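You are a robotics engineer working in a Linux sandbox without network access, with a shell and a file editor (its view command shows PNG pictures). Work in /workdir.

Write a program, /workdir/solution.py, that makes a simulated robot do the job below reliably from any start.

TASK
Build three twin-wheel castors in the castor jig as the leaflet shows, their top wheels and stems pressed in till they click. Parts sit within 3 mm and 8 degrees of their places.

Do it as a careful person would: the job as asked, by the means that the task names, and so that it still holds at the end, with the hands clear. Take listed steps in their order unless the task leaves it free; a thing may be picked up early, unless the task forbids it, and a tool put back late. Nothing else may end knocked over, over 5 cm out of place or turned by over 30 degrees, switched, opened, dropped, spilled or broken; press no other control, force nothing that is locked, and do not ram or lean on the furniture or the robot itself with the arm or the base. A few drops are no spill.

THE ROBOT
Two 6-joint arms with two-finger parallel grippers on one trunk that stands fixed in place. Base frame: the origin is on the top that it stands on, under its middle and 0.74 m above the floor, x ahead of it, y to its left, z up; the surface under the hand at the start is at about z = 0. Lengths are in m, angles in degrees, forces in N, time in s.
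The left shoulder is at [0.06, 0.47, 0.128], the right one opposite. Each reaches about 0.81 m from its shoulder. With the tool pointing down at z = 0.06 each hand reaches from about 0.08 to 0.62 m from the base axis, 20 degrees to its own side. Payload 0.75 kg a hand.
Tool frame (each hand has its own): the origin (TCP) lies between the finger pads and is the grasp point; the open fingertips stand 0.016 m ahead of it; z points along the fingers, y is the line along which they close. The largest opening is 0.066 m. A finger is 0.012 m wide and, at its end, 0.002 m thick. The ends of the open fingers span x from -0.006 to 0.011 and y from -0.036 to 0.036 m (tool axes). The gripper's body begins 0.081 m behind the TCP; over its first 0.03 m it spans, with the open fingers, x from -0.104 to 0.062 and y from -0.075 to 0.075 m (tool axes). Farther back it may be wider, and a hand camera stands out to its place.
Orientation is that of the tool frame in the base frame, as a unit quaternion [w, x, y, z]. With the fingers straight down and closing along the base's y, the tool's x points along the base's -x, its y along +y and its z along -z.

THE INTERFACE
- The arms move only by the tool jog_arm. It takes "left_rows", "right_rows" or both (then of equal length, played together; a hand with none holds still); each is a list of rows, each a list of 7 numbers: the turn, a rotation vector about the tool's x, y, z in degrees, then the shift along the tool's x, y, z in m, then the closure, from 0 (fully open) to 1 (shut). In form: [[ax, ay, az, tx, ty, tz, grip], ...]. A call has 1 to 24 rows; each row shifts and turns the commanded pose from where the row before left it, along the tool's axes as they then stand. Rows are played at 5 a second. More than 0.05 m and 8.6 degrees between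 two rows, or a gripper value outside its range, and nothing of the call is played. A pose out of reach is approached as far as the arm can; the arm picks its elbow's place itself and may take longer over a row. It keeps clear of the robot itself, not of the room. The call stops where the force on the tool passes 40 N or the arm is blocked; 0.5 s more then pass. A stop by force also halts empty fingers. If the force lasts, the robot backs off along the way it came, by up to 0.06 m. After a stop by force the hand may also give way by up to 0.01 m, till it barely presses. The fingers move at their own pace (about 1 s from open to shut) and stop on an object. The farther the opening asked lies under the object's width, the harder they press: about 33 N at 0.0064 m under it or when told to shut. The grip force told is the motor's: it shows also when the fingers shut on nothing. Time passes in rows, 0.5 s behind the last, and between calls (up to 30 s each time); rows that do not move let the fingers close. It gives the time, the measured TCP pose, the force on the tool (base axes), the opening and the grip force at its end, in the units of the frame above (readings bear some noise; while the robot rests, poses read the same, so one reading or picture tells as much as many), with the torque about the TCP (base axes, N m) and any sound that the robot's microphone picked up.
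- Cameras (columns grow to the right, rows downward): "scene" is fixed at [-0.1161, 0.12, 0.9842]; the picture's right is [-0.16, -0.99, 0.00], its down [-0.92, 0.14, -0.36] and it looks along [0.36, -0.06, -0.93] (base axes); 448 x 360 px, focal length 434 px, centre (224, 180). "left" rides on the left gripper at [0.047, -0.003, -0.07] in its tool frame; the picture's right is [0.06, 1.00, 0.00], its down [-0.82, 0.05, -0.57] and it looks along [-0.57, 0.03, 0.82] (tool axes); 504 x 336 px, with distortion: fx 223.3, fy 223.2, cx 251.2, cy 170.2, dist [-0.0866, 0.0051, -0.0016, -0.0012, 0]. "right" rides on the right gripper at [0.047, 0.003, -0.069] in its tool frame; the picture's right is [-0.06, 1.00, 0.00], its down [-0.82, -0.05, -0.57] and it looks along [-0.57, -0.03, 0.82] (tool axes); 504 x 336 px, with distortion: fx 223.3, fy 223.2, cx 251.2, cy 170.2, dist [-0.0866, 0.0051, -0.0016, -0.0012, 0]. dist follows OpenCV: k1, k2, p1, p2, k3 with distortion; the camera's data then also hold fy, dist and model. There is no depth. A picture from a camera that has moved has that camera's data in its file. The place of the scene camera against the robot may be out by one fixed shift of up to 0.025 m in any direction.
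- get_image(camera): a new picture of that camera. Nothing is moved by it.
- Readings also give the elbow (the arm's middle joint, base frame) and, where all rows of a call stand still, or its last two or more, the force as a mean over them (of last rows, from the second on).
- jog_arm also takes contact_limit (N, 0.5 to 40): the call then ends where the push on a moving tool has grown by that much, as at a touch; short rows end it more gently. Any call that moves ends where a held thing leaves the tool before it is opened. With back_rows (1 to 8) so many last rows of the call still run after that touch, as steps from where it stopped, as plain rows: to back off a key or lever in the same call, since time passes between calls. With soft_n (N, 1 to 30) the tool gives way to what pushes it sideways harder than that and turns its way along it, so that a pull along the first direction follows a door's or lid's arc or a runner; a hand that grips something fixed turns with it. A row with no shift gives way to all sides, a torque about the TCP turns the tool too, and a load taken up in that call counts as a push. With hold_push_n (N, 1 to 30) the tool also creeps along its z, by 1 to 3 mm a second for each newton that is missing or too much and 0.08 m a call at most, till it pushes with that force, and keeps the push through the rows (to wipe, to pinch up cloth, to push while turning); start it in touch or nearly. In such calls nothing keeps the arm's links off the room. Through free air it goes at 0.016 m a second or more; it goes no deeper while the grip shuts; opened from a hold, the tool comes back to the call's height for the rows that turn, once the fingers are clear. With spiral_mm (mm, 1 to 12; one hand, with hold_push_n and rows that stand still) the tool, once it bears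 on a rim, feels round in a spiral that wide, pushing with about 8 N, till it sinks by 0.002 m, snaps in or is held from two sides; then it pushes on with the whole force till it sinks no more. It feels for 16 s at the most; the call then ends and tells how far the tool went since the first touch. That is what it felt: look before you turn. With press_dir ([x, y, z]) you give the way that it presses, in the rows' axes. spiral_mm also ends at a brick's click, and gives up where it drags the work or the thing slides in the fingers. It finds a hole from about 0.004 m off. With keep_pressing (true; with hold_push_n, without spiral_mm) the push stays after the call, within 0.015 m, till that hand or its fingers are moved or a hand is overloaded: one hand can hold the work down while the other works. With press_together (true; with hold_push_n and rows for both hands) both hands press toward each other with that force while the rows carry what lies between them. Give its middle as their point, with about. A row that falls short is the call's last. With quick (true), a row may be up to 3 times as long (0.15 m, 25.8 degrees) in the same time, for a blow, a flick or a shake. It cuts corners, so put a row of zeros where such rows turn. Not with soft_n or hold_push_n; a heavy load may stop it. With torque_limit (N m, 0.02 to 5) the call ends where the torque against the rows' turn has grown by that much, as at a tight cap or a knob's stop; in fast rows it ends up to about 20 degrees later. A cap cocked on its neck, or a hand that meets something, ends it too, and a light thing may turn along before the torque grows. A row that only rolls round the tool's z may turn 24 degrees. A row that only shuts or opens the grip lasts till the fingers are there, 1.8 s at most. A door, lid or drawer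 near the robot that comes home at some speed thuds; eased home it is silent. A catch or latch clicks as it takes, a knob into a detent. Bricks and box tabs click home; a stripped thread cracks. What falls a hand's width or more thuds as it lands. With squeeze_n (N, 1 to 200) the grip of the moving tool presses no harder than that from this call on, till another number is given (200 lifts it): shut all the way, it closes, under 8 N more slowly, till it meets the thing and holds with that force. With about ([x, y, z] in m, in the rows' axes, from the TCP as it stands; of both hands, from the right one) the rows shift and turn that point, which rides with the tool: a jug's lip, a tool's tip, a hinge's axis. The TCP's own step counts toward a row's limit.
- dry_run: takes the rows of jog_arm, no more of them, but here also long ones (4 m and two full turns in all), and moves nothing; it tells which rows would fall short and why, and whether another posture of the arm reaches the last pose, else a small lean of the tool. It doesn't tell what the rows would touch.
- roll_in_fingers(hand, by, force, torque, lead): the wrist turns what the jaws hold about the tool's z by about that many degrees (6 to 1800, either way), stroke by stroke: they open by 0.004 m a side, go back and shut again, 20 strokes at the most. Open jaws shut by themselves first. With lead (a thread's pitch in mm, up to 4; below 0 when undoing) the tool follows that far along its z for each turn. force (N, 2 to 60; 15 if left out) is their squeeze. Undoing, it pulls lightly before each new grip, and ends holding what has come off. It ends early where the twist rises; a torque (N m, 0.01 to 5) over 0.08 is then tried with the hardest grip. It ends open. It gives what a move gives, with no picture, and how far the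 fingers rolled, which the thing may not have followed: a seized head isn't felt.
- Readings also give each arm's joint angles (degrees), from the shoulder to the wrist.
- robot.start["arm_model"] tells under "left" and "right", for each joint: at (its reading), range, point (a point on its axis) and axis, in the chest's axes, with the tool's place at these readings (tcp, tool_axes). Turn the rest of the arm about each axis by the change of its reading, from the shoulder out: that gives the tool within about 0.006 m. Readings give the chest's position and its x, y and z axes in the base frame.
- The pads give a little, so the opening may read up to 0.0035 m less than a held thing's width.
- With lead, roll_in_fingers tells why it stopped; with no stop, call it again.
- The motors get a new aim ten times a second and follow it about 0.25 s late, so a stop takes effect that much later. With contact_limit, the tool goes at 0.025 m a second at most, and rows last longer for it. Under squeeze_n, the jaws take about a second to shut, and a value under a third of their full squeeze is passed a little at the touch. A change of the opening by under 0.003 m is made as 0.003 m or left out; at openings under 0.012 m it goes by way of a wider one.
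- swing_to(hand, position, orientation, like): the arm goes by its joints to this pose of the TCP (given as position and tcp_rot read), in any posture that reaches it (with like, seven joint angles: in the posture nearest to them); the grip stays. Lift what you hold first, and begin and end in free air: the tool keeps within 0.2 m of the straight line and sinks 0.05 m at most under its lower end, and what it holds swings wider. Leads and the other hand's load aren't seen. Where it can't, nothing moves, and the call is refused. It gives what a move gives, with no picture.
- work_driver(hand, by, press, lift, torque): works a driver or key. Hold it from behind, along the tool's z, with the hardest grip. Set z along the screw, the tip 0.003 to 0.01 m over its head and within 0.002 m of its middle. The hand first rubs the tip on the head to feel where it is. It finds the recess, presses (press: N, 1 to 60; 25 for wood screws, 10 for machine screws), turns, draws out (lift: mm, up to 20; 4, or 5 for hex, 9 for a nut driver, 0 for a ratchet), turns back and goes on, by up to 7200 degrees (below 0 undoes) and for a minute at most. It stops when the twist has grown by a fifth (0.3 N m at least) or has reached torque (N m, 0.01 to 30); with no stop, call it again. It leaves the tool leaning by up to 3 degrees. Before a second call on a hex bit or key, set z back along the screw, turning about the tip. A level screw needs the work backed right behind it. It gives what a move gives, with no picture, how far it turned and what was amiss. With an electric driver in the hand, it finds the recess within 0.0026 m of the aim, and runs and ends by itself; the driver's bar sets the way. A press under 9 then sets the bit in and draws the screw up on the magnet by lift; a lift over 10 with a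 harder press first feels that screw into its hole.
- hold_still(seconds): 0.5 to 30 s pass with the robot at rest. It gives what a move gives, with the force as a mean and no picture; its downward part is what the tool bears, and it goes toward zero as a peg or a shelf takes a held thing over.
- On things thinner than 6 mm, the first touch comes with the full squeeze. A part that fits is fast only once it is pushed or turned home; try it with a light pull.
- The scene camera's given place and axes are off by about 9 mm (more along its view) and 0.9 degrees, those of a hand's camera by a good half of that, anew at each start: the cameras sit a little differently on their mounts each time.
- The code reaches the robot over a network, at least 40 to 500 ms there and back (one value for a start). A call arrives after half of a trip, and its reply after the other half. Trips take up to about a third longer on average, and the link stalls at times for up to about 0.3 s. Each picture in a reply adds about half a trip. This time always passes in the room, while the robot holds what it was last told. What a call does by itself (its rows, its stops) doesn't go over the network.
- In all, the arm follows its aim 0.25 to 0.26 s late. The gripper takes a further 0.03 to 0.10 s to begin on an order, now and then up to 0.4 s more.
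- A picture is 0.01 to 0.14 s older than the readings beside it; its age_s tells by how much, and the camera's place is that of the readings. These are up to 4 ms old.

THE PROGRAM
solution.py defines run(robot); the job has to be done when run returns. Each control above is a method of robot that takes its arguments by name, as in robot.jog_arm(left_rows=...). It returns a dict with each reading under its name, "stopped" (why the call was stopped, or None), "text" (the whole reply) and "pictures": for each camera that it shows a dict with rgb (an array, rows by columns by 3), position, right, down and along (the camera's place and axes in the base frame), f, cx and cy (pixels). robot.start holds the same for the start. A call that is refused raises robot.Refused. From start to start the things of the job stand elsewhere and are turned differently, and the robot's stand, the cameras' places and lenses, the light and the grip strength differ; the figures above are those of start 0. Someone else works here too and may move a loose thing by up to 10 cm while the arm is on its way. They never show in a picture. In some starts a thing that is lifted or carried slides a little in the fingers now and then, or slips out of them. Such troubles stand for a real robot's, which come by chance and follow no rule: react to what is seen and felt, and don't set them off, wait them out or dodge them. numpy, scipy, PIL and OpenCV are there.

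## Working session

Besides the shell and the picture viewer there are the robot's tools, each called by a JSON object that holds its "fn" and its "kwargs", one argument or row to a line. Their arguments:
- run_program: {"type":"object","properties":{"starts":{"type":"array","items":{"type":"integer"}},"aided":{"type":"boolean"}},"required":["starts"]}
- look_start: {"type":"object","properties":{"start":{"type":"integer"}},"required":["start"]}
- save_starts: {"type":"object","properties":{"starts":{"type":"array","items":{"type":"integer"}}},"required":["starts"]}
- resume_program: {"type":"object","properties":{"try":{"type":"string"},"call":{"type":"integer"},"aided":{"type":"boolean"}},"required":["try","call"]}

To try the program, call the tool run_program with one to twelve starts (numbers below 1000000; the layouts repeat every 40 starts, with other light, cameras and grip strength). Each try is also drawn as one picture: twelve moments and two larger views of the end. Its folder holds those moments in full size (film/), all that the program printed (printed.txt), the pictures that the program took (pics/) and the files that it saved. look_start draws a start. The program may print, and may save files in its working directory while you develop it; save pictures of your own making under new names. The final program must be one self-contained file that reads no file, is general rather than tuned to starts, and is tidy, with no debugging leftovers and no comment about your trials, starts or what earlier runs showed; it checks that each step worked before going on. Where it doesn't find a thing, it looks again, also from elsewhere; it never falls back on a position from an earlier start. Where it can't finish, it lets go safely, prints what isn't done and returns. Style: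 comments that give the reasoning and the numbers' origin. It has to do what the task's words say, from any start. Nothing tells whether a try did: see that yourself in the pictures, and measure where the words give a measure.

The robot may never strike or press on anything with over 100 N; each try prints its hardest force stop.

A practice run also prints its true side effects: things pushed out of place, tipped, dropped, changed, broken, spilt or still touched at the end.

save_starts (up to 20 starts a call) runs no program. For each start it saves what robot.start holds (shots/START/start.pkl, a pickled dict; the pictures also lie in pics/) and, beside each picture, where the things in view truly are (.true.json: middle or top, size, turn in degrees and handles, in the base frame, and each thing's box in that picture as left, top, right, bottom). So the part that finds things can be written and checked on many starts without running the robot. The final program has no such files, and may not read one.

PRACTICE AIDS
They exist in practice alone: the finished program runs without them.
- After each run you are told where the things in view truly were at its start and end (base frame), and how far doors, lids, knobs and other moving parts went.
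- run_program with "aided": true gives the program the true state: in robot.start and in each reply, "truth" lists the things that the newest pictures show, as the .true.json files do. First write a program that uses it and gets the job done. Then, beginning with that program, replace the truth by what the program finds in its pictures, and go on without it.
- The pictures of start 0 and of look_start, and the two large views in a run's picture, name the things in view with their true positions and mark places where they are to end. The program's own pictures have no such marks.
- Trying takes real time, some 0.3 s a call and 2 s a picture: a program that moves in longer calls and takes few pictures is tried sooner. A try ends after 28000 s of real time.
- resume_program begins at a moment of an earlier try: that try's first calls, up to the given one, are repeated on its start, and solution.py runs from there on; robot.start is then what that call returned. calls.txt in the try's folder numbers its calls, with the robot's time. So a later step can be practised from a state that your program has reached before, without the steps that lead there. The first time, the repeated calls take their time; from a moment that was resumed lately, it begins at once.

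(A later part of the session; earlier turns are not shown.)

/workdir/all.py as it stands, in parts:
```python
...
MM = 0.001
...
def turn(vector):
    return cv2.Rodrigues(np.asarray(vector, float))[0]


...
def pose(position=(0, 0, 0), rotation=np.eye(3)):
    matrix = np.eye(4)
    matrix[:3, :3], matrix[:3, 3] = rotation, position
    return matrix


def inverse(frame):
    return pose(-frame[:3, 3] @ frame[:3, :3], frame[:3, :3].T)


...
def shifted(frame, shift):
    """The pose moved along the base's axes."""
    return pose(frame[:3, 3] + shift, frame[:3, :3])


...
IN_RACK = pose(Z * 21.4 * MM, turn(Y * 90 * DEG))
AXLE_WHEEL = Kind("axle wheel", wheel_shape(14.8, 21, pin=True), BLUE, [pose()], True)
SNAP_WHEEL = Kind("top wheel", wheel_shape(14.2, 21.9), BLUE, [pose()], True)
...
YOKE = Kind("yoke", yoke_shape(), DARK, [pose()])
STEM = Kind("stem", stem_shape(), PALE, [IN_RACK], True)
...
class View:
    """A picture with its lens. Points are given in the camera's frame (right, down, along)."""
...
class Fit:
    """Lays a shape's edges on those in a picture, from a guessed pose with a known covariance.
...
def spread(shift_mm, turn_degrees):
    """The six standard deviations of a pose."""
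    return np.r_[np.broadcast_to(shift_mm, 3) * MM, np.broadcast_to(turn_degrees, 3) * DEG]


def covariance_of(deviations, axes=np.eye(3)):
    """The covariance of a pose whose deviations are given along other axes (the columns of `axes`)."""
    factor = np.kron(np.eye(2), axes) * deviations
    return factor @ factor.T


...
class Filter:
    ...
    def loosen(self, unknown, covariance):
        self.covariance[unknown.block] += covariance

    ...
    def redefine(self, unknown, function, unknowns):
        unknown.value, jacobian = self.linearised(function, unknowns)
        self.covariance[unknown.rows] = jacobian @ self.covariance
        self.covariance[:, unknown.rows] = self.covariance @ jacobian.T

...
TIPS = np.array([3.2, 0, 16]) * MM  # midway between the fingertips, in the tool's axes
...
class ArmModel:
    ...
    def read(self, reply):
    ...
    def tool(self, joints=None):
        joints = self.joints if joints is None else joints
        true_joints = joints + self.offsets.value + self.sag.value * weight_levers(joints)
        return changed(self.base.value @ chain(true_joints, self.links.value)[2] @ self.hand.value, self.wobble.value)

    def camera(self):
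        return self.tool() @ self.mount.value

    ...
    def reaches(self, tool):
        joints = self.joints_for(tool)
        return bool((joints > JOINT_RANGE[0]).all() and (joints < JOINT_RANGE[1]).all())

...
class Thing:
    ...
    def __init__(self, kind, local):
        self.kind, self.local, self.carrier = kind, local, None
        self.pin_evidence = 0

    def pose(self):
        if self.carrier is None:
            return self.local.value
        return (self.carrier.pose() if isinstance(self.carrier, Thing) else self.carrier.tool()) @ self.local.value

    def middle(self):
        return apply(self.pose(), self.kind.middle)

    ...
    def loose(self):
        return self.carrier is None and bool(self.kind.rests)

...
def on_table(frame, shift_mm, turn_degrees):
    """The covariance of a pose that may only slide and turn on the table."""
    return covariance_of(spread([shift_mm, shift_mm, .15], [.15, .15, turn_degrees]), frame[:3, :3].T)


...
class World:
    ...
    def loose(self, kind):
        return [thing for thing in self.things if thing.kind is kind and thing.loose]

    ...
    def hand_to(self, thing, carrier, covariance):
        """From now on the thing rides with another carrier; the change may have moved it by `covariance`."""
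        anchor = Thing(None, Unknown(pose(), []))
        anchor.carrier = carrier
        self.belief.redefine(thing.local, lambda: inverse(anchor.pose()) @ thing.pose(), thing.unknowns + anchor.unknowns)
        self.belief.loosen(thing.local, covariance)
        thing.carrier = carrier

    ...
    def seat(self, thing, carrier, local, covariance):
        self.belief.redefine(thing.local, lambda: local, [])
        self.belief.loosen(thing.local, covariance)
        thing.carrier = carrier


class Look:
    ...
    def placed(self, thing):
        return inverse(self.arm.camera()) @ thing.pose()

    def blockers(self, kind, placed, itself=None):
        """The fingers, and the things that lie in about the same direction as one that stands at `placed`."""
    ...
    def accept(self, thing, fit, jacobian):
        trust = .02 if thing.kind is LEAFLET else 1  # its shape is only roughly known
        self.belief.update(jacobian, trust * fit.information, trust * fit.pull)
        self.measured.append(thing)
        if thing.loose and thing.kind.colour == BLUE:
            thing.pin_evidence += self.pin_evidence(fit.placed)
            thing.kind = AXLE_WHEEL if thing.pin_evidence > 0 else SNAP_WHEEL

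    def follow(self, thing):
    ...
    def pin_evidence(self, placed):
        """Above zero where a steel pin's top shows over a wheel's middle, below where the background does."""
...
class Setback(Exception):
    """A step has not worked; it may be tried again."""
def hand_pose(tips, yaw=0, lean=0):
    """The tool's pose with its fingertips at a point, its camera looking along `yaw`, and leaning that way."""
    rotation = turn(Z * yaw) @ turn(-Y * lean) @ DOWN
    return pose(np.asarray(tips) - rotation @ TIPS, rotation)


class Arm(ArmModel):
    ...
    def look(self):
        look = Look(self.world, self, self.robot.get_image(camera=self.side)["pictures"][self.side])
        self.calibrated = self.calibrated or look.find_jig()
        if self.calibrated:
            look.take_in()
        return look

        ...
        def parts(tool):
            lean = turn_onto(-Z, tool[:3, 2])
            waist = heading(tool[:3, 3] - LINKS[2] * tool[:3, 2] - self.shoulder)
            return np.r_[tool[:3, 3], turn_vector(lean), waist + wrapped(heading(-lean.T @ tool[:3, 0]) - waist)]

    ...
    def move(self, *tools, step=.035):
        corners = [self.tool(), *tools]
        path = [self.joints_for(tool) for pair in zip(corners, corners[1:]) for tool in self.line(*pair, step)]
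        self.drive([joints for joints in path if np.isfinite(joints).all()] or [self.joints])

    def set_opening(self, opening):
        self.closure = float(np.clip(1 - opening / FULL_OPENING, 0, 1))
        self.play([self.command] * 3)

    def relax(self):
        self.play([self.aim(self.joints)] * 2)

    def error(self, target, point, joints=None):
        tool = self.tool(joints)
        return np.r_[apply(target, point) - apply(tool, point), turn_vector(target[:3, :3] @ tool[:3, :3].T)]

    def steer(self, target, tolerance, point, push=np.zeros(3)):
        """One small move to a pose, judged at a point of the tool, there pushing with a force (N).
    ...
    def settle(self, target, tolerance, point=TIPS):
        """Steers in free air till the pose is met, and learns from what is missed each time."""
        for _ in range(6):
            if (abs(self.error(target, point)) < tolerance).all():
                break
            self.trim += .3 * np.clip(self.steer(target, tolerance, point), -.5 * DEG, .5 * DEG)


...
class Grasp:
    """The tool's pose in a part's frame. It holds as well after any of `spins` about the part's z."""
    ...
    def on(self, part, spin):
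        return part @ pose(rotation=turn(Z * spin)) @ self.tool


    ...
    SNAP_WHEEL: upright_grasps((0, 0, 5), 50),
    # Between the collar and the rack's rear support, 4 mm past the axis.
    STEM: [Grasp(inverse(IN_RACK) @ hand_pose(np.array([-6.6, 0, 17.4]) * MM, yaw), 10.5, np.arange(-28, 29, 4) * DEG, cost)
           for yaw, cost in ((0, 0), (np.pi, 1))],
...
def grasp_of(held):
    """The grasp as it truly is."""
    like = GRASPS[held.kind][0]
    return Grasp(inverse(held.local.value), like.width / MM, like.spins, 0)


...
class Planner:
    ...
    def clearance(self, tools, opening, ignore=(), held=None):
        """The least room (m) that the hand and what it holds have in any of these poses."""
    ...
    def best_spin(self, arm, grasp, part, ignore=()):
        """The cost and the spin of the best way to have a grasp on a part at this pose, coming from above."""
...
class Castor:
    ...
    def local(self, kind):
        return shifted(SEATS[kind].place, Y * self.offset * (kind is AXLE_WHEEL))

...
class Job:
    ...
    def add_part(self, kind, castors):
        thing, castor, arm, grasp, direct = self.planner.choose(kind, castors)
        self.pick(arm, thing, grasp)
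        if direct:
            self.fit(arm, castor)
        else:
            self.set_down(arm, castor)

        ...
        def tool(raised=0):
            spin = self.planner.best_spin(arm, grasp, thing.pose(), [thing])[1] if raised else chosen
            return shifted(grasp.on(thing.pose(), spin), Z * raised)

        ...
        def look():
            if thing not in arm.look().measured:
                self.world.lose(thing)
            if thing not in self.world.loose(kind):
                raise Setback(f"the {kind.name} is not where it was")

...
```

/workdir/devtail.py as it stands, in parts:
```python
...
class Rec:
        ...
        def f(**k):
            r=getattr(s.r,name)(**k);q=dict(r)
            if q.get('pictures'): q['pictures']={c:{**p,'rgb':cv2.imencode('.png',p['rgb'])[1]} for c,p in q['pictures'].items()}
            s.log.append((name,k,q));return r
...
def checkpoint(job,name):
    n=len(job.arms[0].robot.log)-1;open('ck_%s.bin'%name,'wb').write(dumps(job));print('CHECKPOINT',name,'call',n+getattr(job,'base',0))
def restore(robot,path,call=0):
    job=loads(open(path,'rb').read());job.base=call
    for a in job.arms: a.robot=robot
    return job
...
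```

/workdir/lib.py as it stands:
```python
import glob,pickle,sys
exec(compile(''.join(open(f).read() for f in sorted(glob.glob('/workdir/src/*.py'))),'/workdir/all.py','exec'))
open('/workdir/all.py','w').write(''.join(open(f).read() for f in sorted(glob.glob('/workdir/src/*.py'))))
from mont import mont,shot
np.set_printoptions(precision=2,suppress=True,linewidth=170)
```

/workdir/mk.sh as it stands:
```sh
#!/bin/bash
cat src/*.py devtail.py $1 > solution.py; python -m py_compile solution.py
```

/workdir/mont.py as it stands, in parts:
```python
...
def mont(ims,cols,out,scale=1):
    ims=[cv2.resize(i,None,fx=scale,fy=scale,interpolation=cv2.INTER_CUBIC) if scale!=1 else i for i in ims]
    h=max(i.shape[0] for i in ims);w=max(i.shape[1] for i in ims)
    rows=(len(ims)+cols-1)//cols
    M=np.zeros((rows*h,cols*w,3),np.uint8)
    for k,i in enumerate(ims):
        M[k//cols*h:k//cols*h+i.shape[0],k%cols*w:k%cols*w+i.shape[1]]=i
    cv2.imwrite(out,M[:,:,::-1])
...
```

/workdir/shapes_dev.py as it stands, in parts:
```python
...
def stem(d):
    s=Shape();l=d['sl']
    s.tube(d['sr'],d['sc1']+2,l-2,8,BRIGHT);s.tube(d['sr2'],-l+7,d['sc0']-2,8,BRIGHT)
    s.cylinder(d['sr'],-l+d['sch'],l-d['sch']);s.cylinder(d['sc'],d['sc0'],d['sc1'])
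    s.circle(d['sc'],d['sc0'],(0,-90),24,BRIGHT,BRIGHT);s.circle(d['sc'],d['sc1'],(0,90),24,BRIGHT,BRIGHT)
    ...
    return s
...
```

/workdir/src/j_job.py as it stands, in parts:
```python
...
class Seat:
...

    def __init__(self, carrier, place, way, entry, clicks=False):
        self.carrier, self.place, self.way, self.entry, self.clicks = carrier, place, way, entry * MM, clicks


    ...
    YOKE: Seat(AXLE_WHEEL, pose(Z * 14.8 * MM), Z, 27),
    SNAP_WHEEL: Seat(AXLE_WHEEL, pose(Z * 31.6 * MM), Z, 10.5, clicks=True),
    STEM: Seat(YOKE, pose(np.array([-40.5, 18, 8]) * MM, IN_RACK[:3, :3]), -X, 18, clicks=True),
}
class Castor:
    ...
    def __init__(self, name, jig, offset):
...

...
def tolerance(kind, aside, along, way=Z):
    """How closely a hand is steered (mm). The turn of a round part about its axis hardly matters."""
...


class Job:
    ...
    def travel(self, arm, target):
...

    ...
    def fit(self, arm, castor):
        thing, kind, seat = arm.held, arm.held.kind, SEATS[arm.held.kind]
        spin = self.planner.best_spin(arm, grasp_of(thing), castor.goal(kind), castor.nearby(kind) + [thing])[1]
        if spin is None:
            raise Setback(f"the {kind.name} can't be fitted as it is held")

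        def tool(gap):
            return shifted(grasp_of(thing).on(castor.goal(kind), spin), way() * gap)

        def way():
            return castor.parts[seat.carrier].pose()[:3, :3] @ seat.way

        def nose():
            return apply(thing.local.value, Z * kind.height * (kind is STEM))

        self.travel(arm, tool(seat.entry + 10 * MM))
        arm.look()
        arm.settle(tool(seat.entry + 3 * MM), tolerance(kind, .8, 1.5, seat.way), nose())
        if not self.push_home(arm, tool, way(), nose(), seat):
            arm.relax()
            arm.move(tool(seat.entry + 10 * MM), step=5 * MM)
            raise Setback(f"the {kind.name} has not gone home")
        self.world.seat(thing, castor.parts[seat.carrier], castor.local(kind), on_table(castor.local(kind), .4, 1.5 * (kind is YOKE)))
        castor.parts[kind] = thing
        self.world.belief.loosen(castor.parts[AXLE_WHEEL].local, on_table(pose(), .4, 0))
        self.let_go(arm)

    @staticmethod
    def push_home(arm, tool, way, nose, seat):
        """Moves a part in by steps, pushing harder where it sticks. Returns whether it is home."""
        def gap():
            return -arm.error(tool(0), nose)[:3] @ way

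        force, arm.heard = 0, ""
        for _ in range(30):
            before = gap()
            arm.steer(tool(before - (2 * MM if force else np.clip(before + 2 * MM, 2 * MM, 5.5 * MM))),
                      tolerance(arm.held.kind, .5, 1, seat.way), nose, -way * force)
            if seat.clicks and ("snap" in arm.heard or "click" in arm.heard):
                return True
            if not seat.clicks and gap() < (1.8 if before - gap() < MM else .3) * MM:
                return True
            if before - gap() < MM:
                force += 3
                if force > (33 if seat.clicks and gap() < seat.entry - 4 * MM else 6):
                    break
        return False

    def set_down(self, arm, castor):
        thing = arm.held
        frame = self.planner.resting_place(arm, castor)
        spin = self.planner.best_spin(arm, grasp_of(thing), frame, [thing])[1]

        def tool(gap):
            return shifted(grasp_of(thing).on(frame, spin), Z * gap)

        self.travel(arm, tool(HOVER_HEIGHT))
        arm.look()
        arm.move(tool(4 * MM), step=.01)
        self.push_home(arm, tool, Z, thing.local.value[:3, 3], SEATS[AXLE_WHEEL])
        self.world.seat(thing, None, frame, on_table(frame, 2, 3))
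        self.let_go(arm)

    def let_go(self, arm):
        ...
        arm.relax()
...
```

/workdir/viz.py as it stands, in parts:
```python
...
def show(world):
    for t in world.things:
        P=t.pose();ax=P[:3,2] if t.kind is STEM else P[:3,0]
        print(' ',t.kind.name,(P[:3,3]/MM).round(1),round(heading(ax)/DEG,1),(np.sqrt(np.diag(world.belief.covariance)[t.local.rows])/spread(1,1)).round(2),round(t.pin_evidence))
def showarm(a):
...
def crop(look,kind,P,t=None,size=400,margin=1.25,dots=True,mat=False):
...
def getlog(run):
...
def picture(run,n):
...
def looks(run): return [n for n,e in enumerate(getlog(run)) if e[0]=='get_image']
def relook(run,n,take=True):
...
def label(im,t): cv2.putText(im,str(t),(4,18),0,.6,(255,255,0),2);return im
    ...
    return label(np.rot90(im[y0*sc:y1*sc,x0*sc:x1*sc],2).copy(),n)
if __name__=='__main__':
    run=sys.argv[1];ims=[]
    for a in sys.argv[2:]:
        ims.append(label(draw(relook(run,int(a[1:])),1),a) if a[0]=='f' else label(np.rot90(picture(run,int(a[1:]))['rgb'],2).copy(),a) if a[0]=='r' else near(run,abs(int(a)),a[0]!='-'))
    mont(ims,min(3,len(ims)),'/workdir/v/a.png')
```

View /workdir/v/a.png

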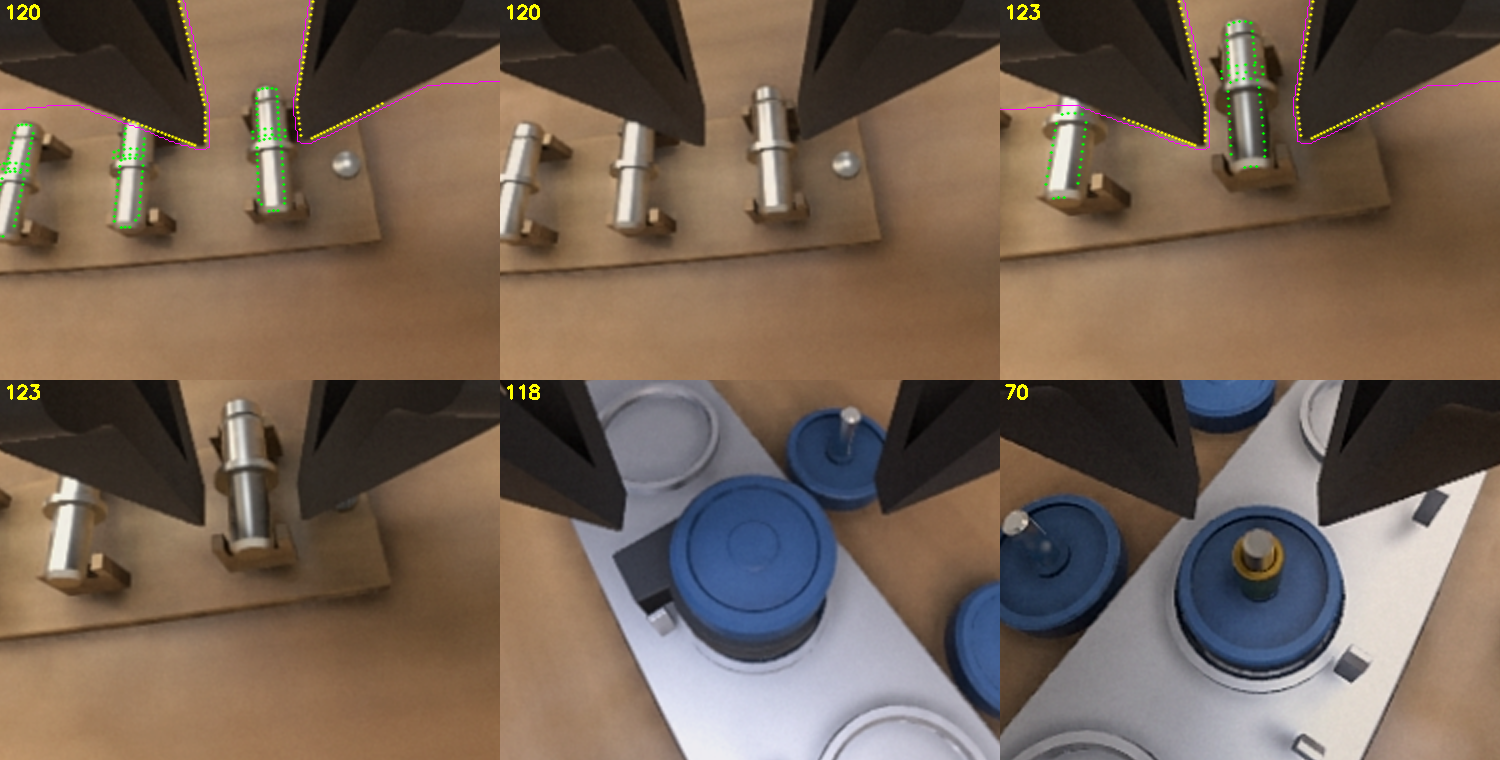

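```bash
cd /workdir && cat > ed.py <<'E'
def sub(p,a,b):
    p='/workdir/src/'+[f for f in __import__('os').listdir('/workdir/src') if f.startswith(p+'_')][0] if len(p)==1 else p
    s=open(p).read();assert a in s,(p,a);open(p,'w').write(s.replace(a,b,1))
E
python - <<'E'
from ed import sub
sub('d',"        self.support = self.length = self.surprise = 0\n","        self.support = self.length = self.surprise = self.detail = 0\n")
sub('d','''            self.support = lengths[sure & (abs(offsets) < 1 + .25 * MM * np.linalg.norm(slopes[:, :3], axis=1)) & (strengths > 3)].sum() / (self.length + 1e-9)
''','''            met = abs(offsets) < 1 + .25 * MM * np.linalg.norm(slopes[:, :3], axis=1)
            self.support = lengths[sure & met & (strengths > 3)].sum() / (self.length + 1e-9)
            self.detail = strengths[~sure & met].sum() / (np.count_nonzero(~sure) + 1)
''')
E
cat > t5.py <<'E'
from viz import *
run=sys.argv[1];ims=[]
for n in looks(run):
    lk=relook(run,n)
    for t in lk.measured:
        if t.kind is STEM:
            P=lk.placed(t)
            if t.pose()[0,2]<0: P=P@pose(rotation=turn(X*np.pi))
            F=[Fit(lk.view,STEM.shape,Q,on_table(t.pose(),1.5,3),lk.blockers(STEM,Q,t)) for Q in (P,P@pose(rotation=turn(X*np.pi)))]
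            print(n,'%.0f'%(np.linalg.norm(P[:3,3])/MM),*['sup %.2f det %.1f len %.0f |'%(f.support,f.detail,f.length) for f in F],(lk.arm.camera()@F[0].placed)[:3,3]/MM)
            if np.linalg.norm(P[:3,3])<.2 or n<9: ims.append(label(crop(lk,STEM,F[0].placed,t,300),n))
mont(ims[-10:],5,'v/a.png')
E
python t5.py 013
```

```text
6 478 sup 0.89 det 4.6 len 58 | sup 0.90 det 3.0 len 58 | [ 252.13 -205.25   21.4 ]
6 509 sup 0.87 det 5.8 len 58 | sup 0.90 det 4.5 len 59 | [ 253.88 -251.11   21.4 ]
8 512 sup 0.82 det 6.0 len 41 | sup 0.89 det 7.0 len 37 | [ 250.72 -205.58   21.4 ]
8 546 sup 0.84 det 6.9 len 38 | sup 0.82 det 7.7 len 37 | [ 251.84 -251.91   21.4 ]
10 514 sup 0.89 det 14.6 len 50 | sup 0.90 det 7.9 len 51 | [ 249.2  -205.36   21.41]
10 547 sup 0.90 det 11.1 len 49 | sup 0.92 det 8.9 len 50 | [ 251.22 -250.86   21.41]
10 581 sup 0.90 det 10.7 len 48 | sup 0.92 det 6.3 len 49 | [ 252.61 -295.77   21.4 ]
14 398 sup 0.88 det 4.2 len 55 | sup 0.90 det 3.7 len 53 | [ 250.45 -205.06   21.44]
14 415 sup 0.88 det 3.3 len 54 | sup 0.89 det 2.0 len 53 | [ 252.35 -251.13   21.4 ]
14 435 sup 0.88 det 6.0 len 54 | sup 0.89 det 5.6 len 53 | [ 253.36 -295.85   21.4 ]
18 385 sup 0.89 det 5.5 len 53 | sup 0.89 det 3.1 len 53 | [ 249.63 -204.5    21.57]
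18 394 sup 0.82 det 4.9 len 53 | sup 0.83 det 4.9 len 54 | [ 251.57 -251.28   21.39]
18 407 sup 0.84 det 5.8 len 53 | sup 0.89 det 2.0 len 54 | [ 252.6  -296.32   21.38]
21 415 sup 0.86 det 6.8 len 61 | sup 0.88 det 4.3 len 60 | [ 248.33 -204.64   21.54]
21 396 sup 0.86 det 6.8 len 59 | sup 0.87 det 2.9 len 60 | [ 250.32 -250.69   21.43]
21 382 sup 0.86 det 10.5 len 61 | sup 0.87 det 2.9 len 61 | [ 251.04 -295.78   21.4 ]
30 313 sup 0.90 det 13.0 len 62 | sup 0.92 det 12.2 len 62 | [ 246.95 -204.35   21.5 ]
30 353 sup 0.91 det 19.0 len 57 | sup 0.94 det 1.4 len 59 | [ 248.7  -250.51   21.38]
37 309 sup 1.00 det 0.0 len 21 | sup 1.00 det 0.0 len 18 | [ 246.51 -203.76   21.44]
37 350 sup 1.00 det 0.6 len 20 | sup 0.94 det 0.0 len 21 | [ 248.47 -249.82   21.32]
49 381 sup 0.90 det 5.1 len 30 | sup 0.88 det 7.0 len 30 | [ 247.67 -203.82   21.44]
96 200 sup 0.80 det 24.1 len 96 | sup 0.73 det 26.1 len 98 | [ 248.89 -250.39   21.31]
102 186 sup 0.87 det 20.1 len 102 | sup 0.69 det 22.3 len 100 | [ 248.96 -250.49   21.32]
120 142 sup 0.87 det 26.1 len 131 | sup 0.77 det 2.2 len 130 | [ 248.03 -204.77   21.46]
120 155 sup 0.80 det 19.8 len 94 | sup 0.74 det 1.5 len 99 | [ 249.27 -250.58   21.32]
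120 179 sup 0.82 det 21.3 len 114 | sup 0.78 det 1.4 len 115 | [ 250.34 -294.91   21.44]
123 110 sup 0.68 det 20.5 len 155 | sup 0.74 det 4.7 len 151 | [ 247.29 -204.82   21.54]
123 125 sup 0.91 det 29.7 len 75 | sup 0.92 det 0.0 len 87 | [ 248.91 -250.65   21.38]
123 153 sup 0.73 det 24.6 len 102 | sup 0.62 det 5.4 len 108 | [ 250.09 -295.31   21.34]
```

View /workdir/v/a.png

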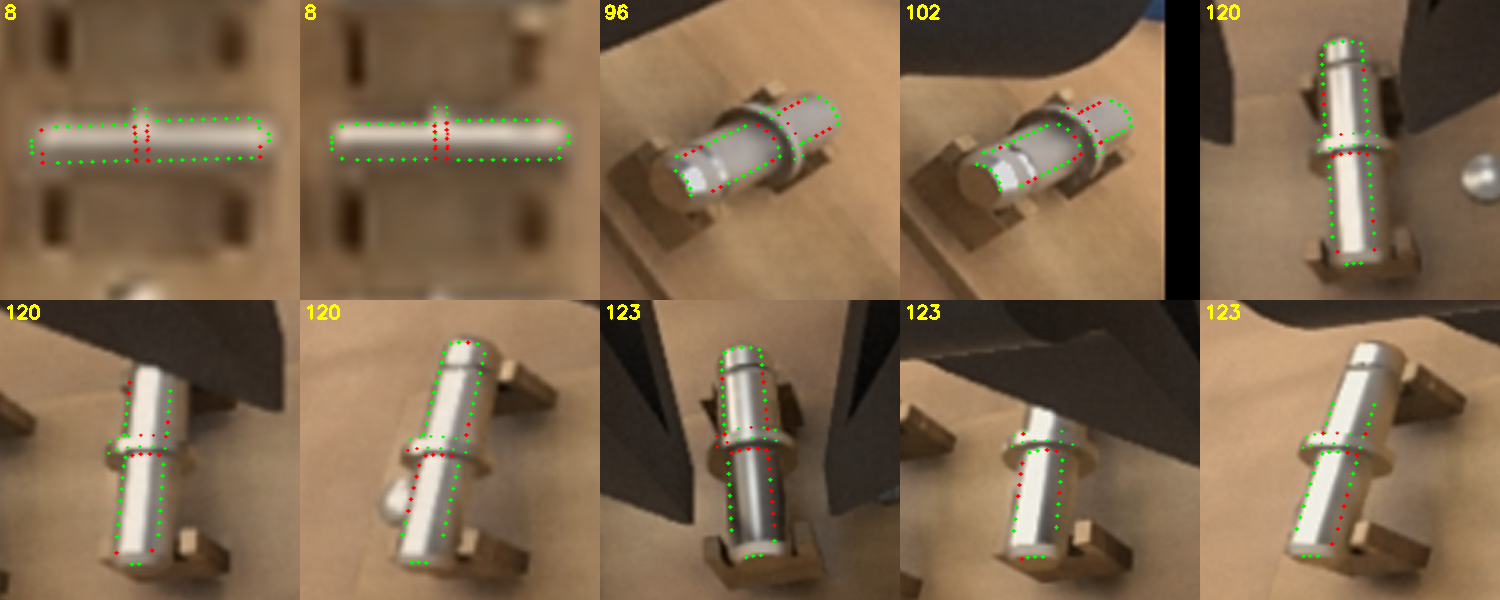

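```bash
cd /workdir && python - <<'E'
from ed import sub
sub('g',"        self.pin_evidence = 0\n","        self.evidence = 0  # that a wheel has a pin, or that a stem points the way it is taken to\n")
sub('g','''            thing.pin_evidence += self.pin_evidence(fit.placed)
            thing.kind = AXLE_WHEEL if thing.pin_evidence > 0 else SNAP_WHEEL
''','''            thing.evidence += self.pin_evidence(fit.placed)
            thing.kind = AXLE_WHEEL if thing.evidence > 0 else SNAP_WHEEL
        if thing.loose and thing.kind is STEM:
            self.check_direction(thing, fit)

    def check_direction(self, stem, fit):
        """A stem's outline is much the same either way round, but its collar is off the middle."""
        about = pose(rotation=turn(X * np.pi))
        other = Fit(self.view, STEM.shape, fit.placed @ about, on_table(stem.pose(), 1, 2), fit.blockers)
        stem.evidence += (fit.detail - other.detail) / fit.placed[2, 3] ** 2
        if stem.evidence < 0:
            self.belief.redefine(stem.local, lambda: stem.local.value @ about, [stem.local])
            stem.evidence *= -1
''')
E
sed -i 's/t.pin_evidence/t.evidence/' viz.py
cat > e7.py <<'E'
def main(robot):
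    job=restore(robot,'/workdir/runs/013_start0/ck_top.bin',118)
    for t in job.world.things: t.evidence=t.pin_evidence
    for k in range(2):
      try:
        if STEM not in job.castors[1].parts and not job.arms[1].held: job.add_part(STEM,job.castors[1:2])
      except Setback as s: print('SETBACK',s)
    job.arms[1].look()
    print('\n'*3000)
_fit=Job.fit
def fit(self,arm,c): checkpoint(self,'fit');return _fit(self,arm,c)
Job.fit=fit
E
python - <<'E'
from ed import sub
sub('j','''        def tool(raised=0):
            spin = self.planner.best_spin(arm, grasp, thing.pose(), [thing])[1] if raised else chosen
            return shifted(grasp.on(thing.pose(), spin), Z * raised)

''','')
sub('j','''        if self.planner.clearance([tool(), tool(.015)], grasp.opening, [thing]) < 0 or not arm.reaches(tool()):
''','''        if (self.planner.clearance([tool(), tool(.015)], grasp.opening, [thing]) < 0 or not arm.reaches(tool())
                or (abs(arm.error(tool(hover), TIPS)) > spread(20, 20)).any()):
''')
E
./mk.sh e7.py
```

```text
(no output)
```

{"fn": "resume_program", "kwargs": {
  "try": "013_start0",
  "call": 118
}}

```text
start 0: the program ran to its end; ended at 221 s after 11 calls; force stops 0; side effects: none; picture: runs/014_start0/film.png
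truly, at the start (base frame, m): axle wheel middle [0.135, 0.007, 0.021], turned -167.0 degrees; brass bush middle [0.218, -0.043, 0.008], turned 101.0 degrees; castor yoke middle [0.349, 0.171, 0.008], turned -78.0 degrees; axle wheel middle [0.373, 0.031, 0.021], turned -169.0 degrees; brass bush middle [0.14, 0.089, 0.008], turned 93.0 degrees; castor yoke middle [0.401, 0.266, 0.008], turned -125.0 degrees; axle wheel middle [0.245, 0.323, 0.021], turned 21.0 degrees; brass bush middle [0.217, 0.266, 0.008], turned 86.0 degrees; castor yoke middle [0.352, 0.425, 0.008], turned -111.0 degrees; snap wheel middle [0.374, -0.074, 0.008], turned 71.0 degrees; castor stem middle [0.237, -0.215, 0.021], turned -90.0 degrees; snap wheel middle [0.102, -0.23, 0.008], turned 166.0 degrees; castor stem middle [0.237, -0.261, 0.021], turned -90.0 degrees; snap wheel middle [0.351, -0.219, 0.008], turned -122.0 degrees; castor stem middle [0.237, -0.306, 0.021], turned -90.0 degrees; leaflet middle [0.586, 0.045, 0.133], turned -86.0 degrees
truly, at the end (base frame, m): brass bush middle [0.218, -0.043, 0.008], turned 101.0 degrees; castor yoke middle [0.349, 0.171, 0.008], turned -78.0 degrees; axle wheel middle [0.373, 0.031, 0.021], turned -169.0 degrees; castor yoke middle [0.401, 0.266, 0.008], turned -125.0 degrees; axle wheel middle [0.245, 0.323, 0.021], turned 21.0 degrees; brass bush middle [0.217, 0.266, 0.008], turned 86.0 degrees; castor yoke middle [0.291, 0.001, 0.035], turned -90.0 degrees; snap wheel middle [0.374, -0.074, 0.008], turned 71.0 degrees; castor stem middle [0.237, -0.215, 0.021], turned -90.0 degrees; snap wheel middle [0.305, 0.0, 0.052], turned 153.0 degrees; castor stem middle [0.237, -0.261, 0.021], turned -90.0 degrees; snap wheel middle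 [0.351, -0.219, 0.008], turned -122.0 degrees; castor stem middle [0.237, -0.306, 0.021], turned -90.0 degrees
```

```bash
cd /workdir && ls runs | tail -1; grep -v '^$' runs/014*/printed.txt | cut -c1-150 | head -100
```

```text
014_start0
== plan stem [ 247.66 -203.95] middle right 0 True 0.1s call 1
  look 2 right ji st st st bu 
SETBACK the stem has to be taken another way
== plan stem [ 249.9  -294.98] middle right 0 True 0.1s call 3
  look 5 right ji st st st 
    steer 7 [-0.7 -0.5 -0.2 -0.2 -0.4 -0.1] 01234 push 0 [2.4, -0.6, 3.2] z 17.3 x 242.6 
  look 8 right ji st st st 
SETBACK the fingers have not closed well on the stem
  look 11 right ji st st st 
```

```bash
cd /workdir && python - <<'E'
from viz import *
L=getlog('014');print([(n,L[n][2].get('right_grip_width')) for n in range(7,11)])
ims=[]
for n in (5,8,11):
    lk=relook('014',n);t=min(lk.world.loose(STEM),key=lambda t:t.pose()[1,3])
    ims+=[crop(lk,STEM,lk.placed(t),t,500,1.3,n==8)]
ims.append(crop(lk,STEM,lk.placed(t),t,500,1.3,True))
t=sorted(lk.world.loose(STEM),key=lambda t:t.pose()[1,3])
ims+=[crop(lk,STEM,lk.placed(x),x,500,1.3,False) for x in t[1:]]
mont(ims,3,'v/a.png')
E
```

```text
[(7, 0.0228), (8, None), (9, 0.0183), (10, 0.0222)]
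```

View /workdir/v/a.png

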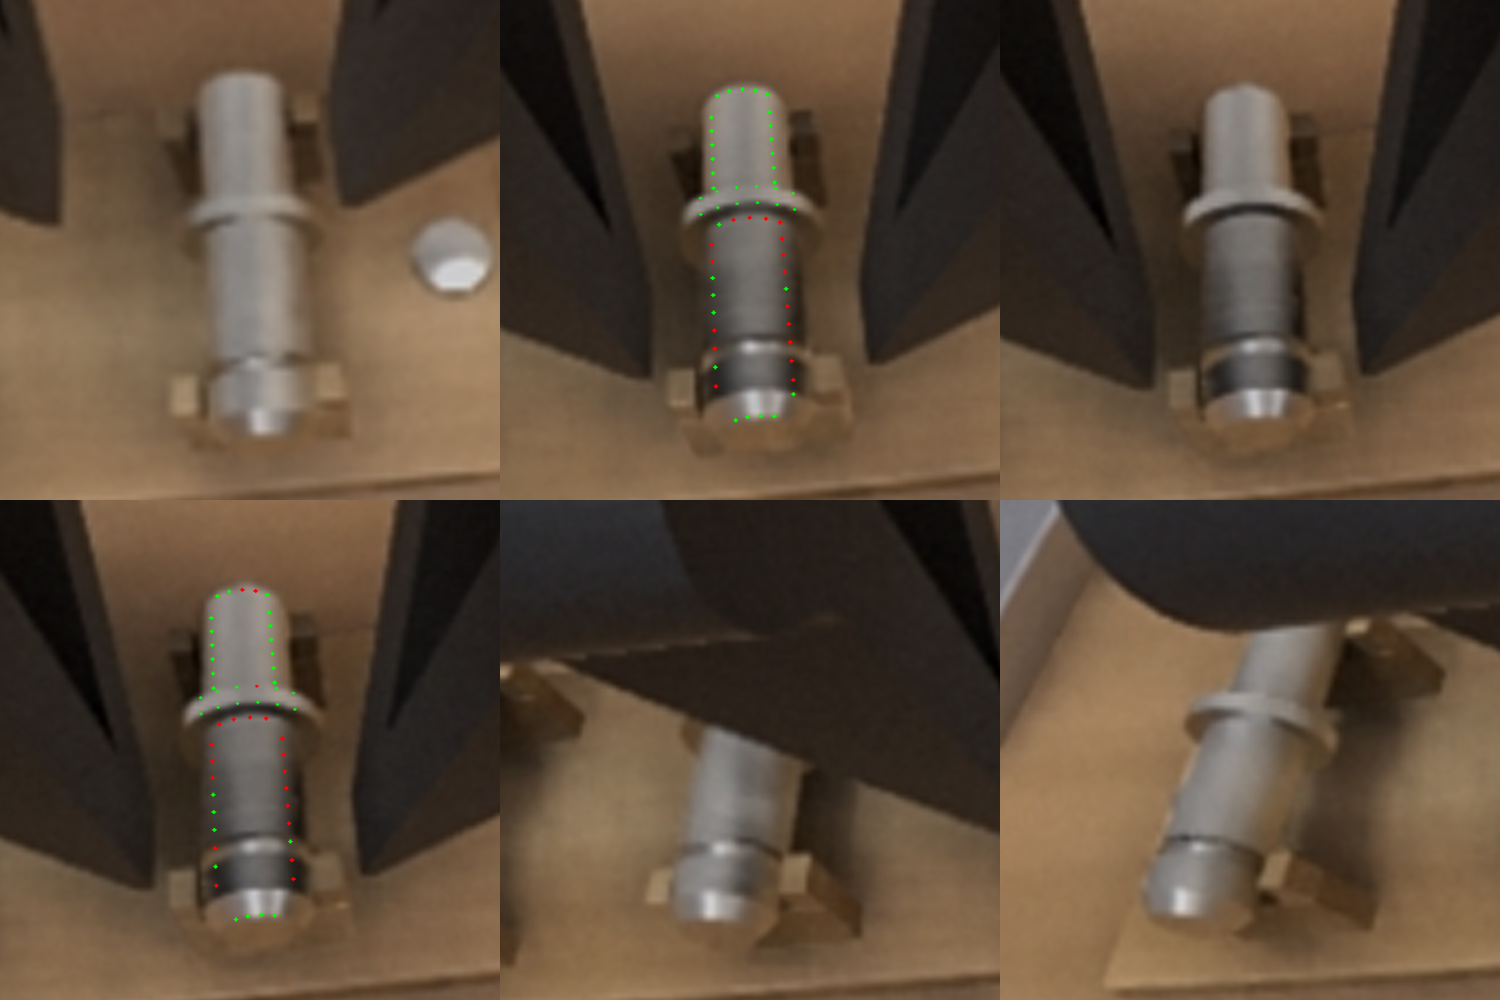

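```bash
cd /workdir && python - <<'E'
from ed import sub
sub('i','''    # Between the collar and the rack's rear support, 4 mm past the axis.
    STEM: [Grasp(inverse(IN_RACK) @ hand_pose(np.array([-6.6, 0, 17.4]) * MM, yaw), 10.5,''','''    # By the collar, for the rack leaves no room behind it, and 4 mm past the axis.
    STEM: [Grasp(inverse(IN_RACK) @ hand_pose(np.array([-.5, 0, 17.4]) * MM, yaw), 16,''')
s=open('src/j_job.py').read()
a=s.index("        self.travel(arm, tool(seat.entry + 10 * MM))");b=s.index("    def set_down")
s=s[:a]+'''        self.travel(arm, tool(seat.entry + 10 * MM))
        arm.look()
        arm.settle(tool(seat.entry + 3 * MM), tolerance(kind, .8, 1.5, seat.way), nose())
        gap = self.slide_in(arm, tool, way(), nose(), seat.free_till)
        if gap > seat.free_till + 1.8 * MM:
            arm.relax()
            arm.move(tool(seat.entry + 10 * MM), step=5 * MM)
            raise Setback(f"the {kind.name} has not gone in")
        if kind is STEM:
            self.grip_shank(arm, castor, gap)
        if seat.press is not None and not self.press(arm, tool, way(), nose(), seat.press):
            arm.relax()
            raise Setback(f"the {kind.name} has not clicked")
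        self.world.seat(thing, castor.parts[seat.carrier], castor.local(kind), on_table(castor.local(kind), .4, 1.5 * (kind is YOKE)))
        castor.parts[kind] = thing
        self.world.belief.loosen(castor.parts[AXLE_WHEEL].local, on_table(pose(), .4, 0))
        self.let_go(arm)

    @staticmethod
    def slide_in(arm, tool, way, nose, end):
        """Moves a part in by steps till its gap is `end` or it sticks under a light push. Returns the gap."""
        def gap():
            return -arm.error(tool(0), nose)[:3] @ way

        stalls = 0
        for _ in range(16):
            before = gap()
            arm.steer(tool(before - np.clip(before - end + 1.5 * MM, 2 * MM, 5.5 * MM)),
                      tolerance(arm.held.kind, .5, 1, way.round()), nose, -way * 1.5 * stalls)
            stalls = stalls + 1 if before - gap() < MM else 0
            if gap() < end + (1.8 if stalls else .5) * MM or stalls > 3:
                break
        return gap()

    def grip_shank(self, arm, castor, gap):
        """Fingers on the collar meet the yoke before the stem is home, so they take it again behind the collar."""
        stem, tool = arm.held, arm.tool()
        arm.relax()
        arm.set_opening(grasp_of(stem).opening)
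        arm.held = None
        self.world.seat(stem, castor.parts[YOKE], shifted(castor.local(STEM), -X * gap), covariance_of(spread(.5, 2)))
        arm.settle(shifted(tool, -9.5 * MM * stem.pose()[:3, 2]), tolerance(STEM, .8, 1.2, X))
        arm.look()
        arm.set_opening(0)
        print("shank", arm.opening)
        self.world.hand_to(stem, arm, 0)
        arm.held = stem

    @staticmethod
    def press(arm, tool, way, nose, direction):
        """Pushes harder by steps till the click is heard. Push fits take 24 N at the most."""
        arm.heard = ""
        for force in range(4, 33, 4):
            gap = -arm.error(tool(0), nose)[:3] @ way
            arm.steer(tool(gap - MM), tolerance(arm.held.kind, .5, 1, way.round()), nose, direction * force)
            if arm.held.kind is STEM: arm.robot.get_image(camera=arm.side)
            if "snap" in arm.heard or "click" in arm.heard:
                return True
        return False

'''+s[b:]
s=s.replace('''    def __init__(self, carrier, place, way, entry, clicks=False):
        self.carrier, self.place, self.way, self.entry, self.clicks = carrier, place, way, entry * MM, clicks
''','''    def __init__(self, carrier, place, way, entry, free_till=0, press=None):
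        self.carrier, self.place, self.way, self.press = carrier, place, way, press
        self.entry, self.free_till = entry * MM, free_till * MM
''').replace("Z, 10.5, clicks=True)","Z, 10.5, 1.2, -Z)").replace("-X, 18, clicks=True)","-X, 18, 7.5, X - .3 * Z)")
open('src/j_job.py','w').write(s)
E
./mk.sh e7.py
```

```text
(no output)
```

{"fn": "resume_program", "kwargs": {
  "try": "013_start0",
  "call": 118
}}

```text
start 0: the program ran to its end; ended at 247 s after 37 calls; force stops 0; side effects: cj stem2 is still touched; picture: runs/015_start0/film.png
truly, at the start (base frame, m): axle wheel middle [0.135, 0.007, 0.021], turned -167.0 degrees; brass bush middle [0.218, -0.043, 0.008], turned 101.0 degrees; castor yoke middle [0.349, 0.171, 0.008], turned -78.0 degrees; axle wheel middle [0.373, 0.031, 0.021], turned -169.0 degrees; brass bush middle [0.14, 0.089, 0.008], turned 93.0 degrees; castor yoke middle [0.401, 0.266, 0.008], turned -125.0 degrees; axle wheel middle [0.245, 0.323, 0.021], turned 21.0 degrees; brass bush middle [0.217, 0.266, 0.008], turned 86.0 degrees; castor yoke middle [0.352, 0.425, 0.008], turned -111.0 degrees; snap wheel middle [0.374, -0.074, 0.008], turned 71.0 degrees; castor stem middle [0.237, -0.215, 0.021], turned -90.0 degrees; snap wheel middle [0.102, -0.23, 0.008], turned 166.0 degrees; castor stem middle [0.237, -0.261, 0.021], turned -90.0 degrees; snap wheel middle [0.351, -0.219, 0.008], turned -122.0 degrees; castor stem middle [0.237, -0.306, 0.021], turned -90.0 degrees; leaflet middle [0.586, 0.045, 0.133], turned -86.0 degrees
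truly, at the end (base frame, m): axle wheel middle [0.306, 0.0, 0.033], turned -150.0 degrees; brass bush middle [0.218, -0.043, 0.008], turned 101.0 degrees; castor yoke middle [0.349, 0.171, 0.008], turned -78.0 degrees; axle wheel middle [0.373, 0.031, 0.021], turned -169.0 degrees; castor yoke middle [0.401, 0.266, 0.008], turned -125.0 degrees; axle wheel middle [0.245, 0.323, 0.021], turned 21.0 degrees; brass bush middle [0.217, 0.266, 0.008], turned 86.0 degrees; castor yoke middle [0.294, 0.0, 0.035], turned -95.0 degrees; snap wheel middle [0.374, -0.074, 0.008], turned 71.0 degrees; castor stem middle [0.237, -0.215, 0.021], turned -90.0 degrees; snap wheel middle [0.306, 0.0, 0.052], turned 154.0 degrees; castor stem middle [0.237, -0.261, 0.021], turned -90.0 degrees; snap wheel middle [0.351, -0.219, 0.008], turned -122.0 degrees; castor stem middle [0.261, 0.02, 0.033], turned -91.0 degrees; leaflet middle [0.586, 0.045, 0.133], turned -86.0 degrees
```

```bash
cd /workdir && ls runs | tail -1; grep -v '^$' runs/015*/printed.txt | cut -c1-150 | head -100
```

```text
015_start0
== plan stem [ 247.66 -203.95] middle right 0 True 0.1s call 1
  look 2 right ji st st st 
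SETBACK the stem has to be taken another way
== plan stem [ 249.97 -295.05] middle right 0 True 0.1s call 3
  look 5 right ji st st st 
    steer 7 [ 2.2  0.3  0.1 -0.  -1.1  0.4] 134 push 0 [-1.8, -0.4, 0.1] z 32.6 x 251.7 
    steer 8 [ 0.5 -0.5 -0.  -0.2 -0.6  0.4] 34 push 0 [-5.1, -2.0, -1.0] z 32.4 x 250.0 
    steer 9 [-0.6 -0.8  0.3 -0.4  0.2 -0.3] 1234 push 0 [0.8, 1.7, 3.4] z 17.8 x 248.9 
  look 10 right ji st st st 
  look 13 right ji st st held [-0. -0.  0.  0.  0.  0.] 14.4
CHECKPOINT fit call 131
  look 15 right ji le yo* to* bu st held [-0.  0.  0.  0. -0. -0.] 14.4
    steer 16 [ 0.8 -0.3 -0.1  1.  -0.3 -0.6] 034 push 0 [-1.7, -2.6, -2.0] z 35.0 x 267.8 
    steer 17 [-0.4 -0.5  1.1 -2.6 -0.3 -0.2] 1234 push 0 [-4.0, -11.3, -0.2] z 36.1 x 272.9 
    steer 18 [ 0.8 -0.2  0.4 -1.7  0.2 -0.2] 01345 push 0 [-4.0, -7.6, 1.2] z 35.5 x 279.1 
    steer 19 [-0.8  0.5  0.5 -1.4 -0.4  0.1] 134 push 0 [-4.5, -11.0, 1.7] z 35.6 x 281.1 
    steer 22 [-1.2  1.2  0.5 -0.8  0.   0.2] 0345 push 0 [3.3, 6.3, -0.7] z 30.7 x 249.7 
    steer 23 [ 0.6  0.4  0.3 -1.1 -0.4  0.4] 34 push 0 [0.9, 1.3, -0.5] z 30.5 x 251.5 
  look 24 right ji le ax yo* to* bu 
shank 0.0096
    steer 26 [ 0.8 -0.5  0.4 -0.   0.  -0.3] 012345 push 4 [-9.9, -12.2, -0.7] z 35.5 x 283.7 
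    steer 28 [-0.1  0.8 -0.   0.2 -0.2 -0.3] 012345 push 8 [-12.6, -10.6, 2.9] z 35.1 x 284.7 
    steer 30 [ 0.1  1.9 -0.1  0.4 -0.4 -0. ] 012345 push 13 [-13.3, -2.5, 5.2] z 35.0 x 285.8 
    steer 32 [-0.6  2.4 -0.2  0.5 -0.5 -0. ] 012345 push 17 [-16.0, 1.7, 7.8] z 34.9 x 286.1 
    steer 34 [ 1.9  2.6 -0.6  0.5 -0.9 -0. ] 012345 push 21 [-22.6, -6.4, 6.6] z 34.5 x 289.0 
SETBACK the right arm was stopped: stopped in row 2 (right hand): the arm was blocked; the commanded pose is now the measured one
  look 37 right ji le to yo yo* to* bu held [-0.1  0.  -0.1 -0.  -0.   0.2] 9.6
```

```bash
cd /workdir && cat >> viz.py <<'E'
E
python - <<'E'
from ed import sub
sub('/workdir/viz.py',"if __name__=='__main__':",'''def raw(run,n,box=(150,10,350,170),sc=2.5):
    x0,y0,x1,y1=box;im=np.clip(View(picture(run,n)).rgb*1.2,0,255).astype(np.uint8)[y0:y1,x0:x1]
    return label(np.rot90(cv2.resize(im,None,fx=sc,fy=sc,interpolation=cv2.INTER_CUBIC),2).copy(),n)
if __name__=='__main__':''')
sub('/workdir/viz.py',"ims.append(label(draw","ims.append(raw(run,int(a[1:])) if a[0]=='c' else label(draw")
from viz import *
L=getlog('015');print(L[36][2]['text'][:600])
E
python viz.py 015 c13 c15 c24 c27 c33 c35 13 15 c37
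```

```text
time_s: 246.6
left_position: [0.273, 0.4887, 0.3062]
left_tcp_rot: [0.015, 0.011, 1.0, -0.016]
left_wrist_force: [0.4, 0.1, 0.2]
left_torque: [-0.01, 0.01, -0.01]
left_grip_width: 0.066
left_grasp_force: 0.0
left_joint angles: [-6.9, -26.4, 0.0, 100.4, 2.1, 104.6, -7.6]
left_elbow: [-0.019, 0.4598, 0.4231]
right_position: [0.2646, 0.0126, 0.0494]
right_tcp_rot: [0.02, -0.034, 0.998, -0.052]
right_wrist_force: [-5.8, -16.4, -0.5]
right_torque: [0.13, 0.08, 0.03]
right_grip_width: 0.0096
right_grasp_force: 33.3
right_joint angles: [68.7, 42.4, 0.0, 59.5, -4.5, 82.7, 65.5]
right_elbow: [0.1492, -
```

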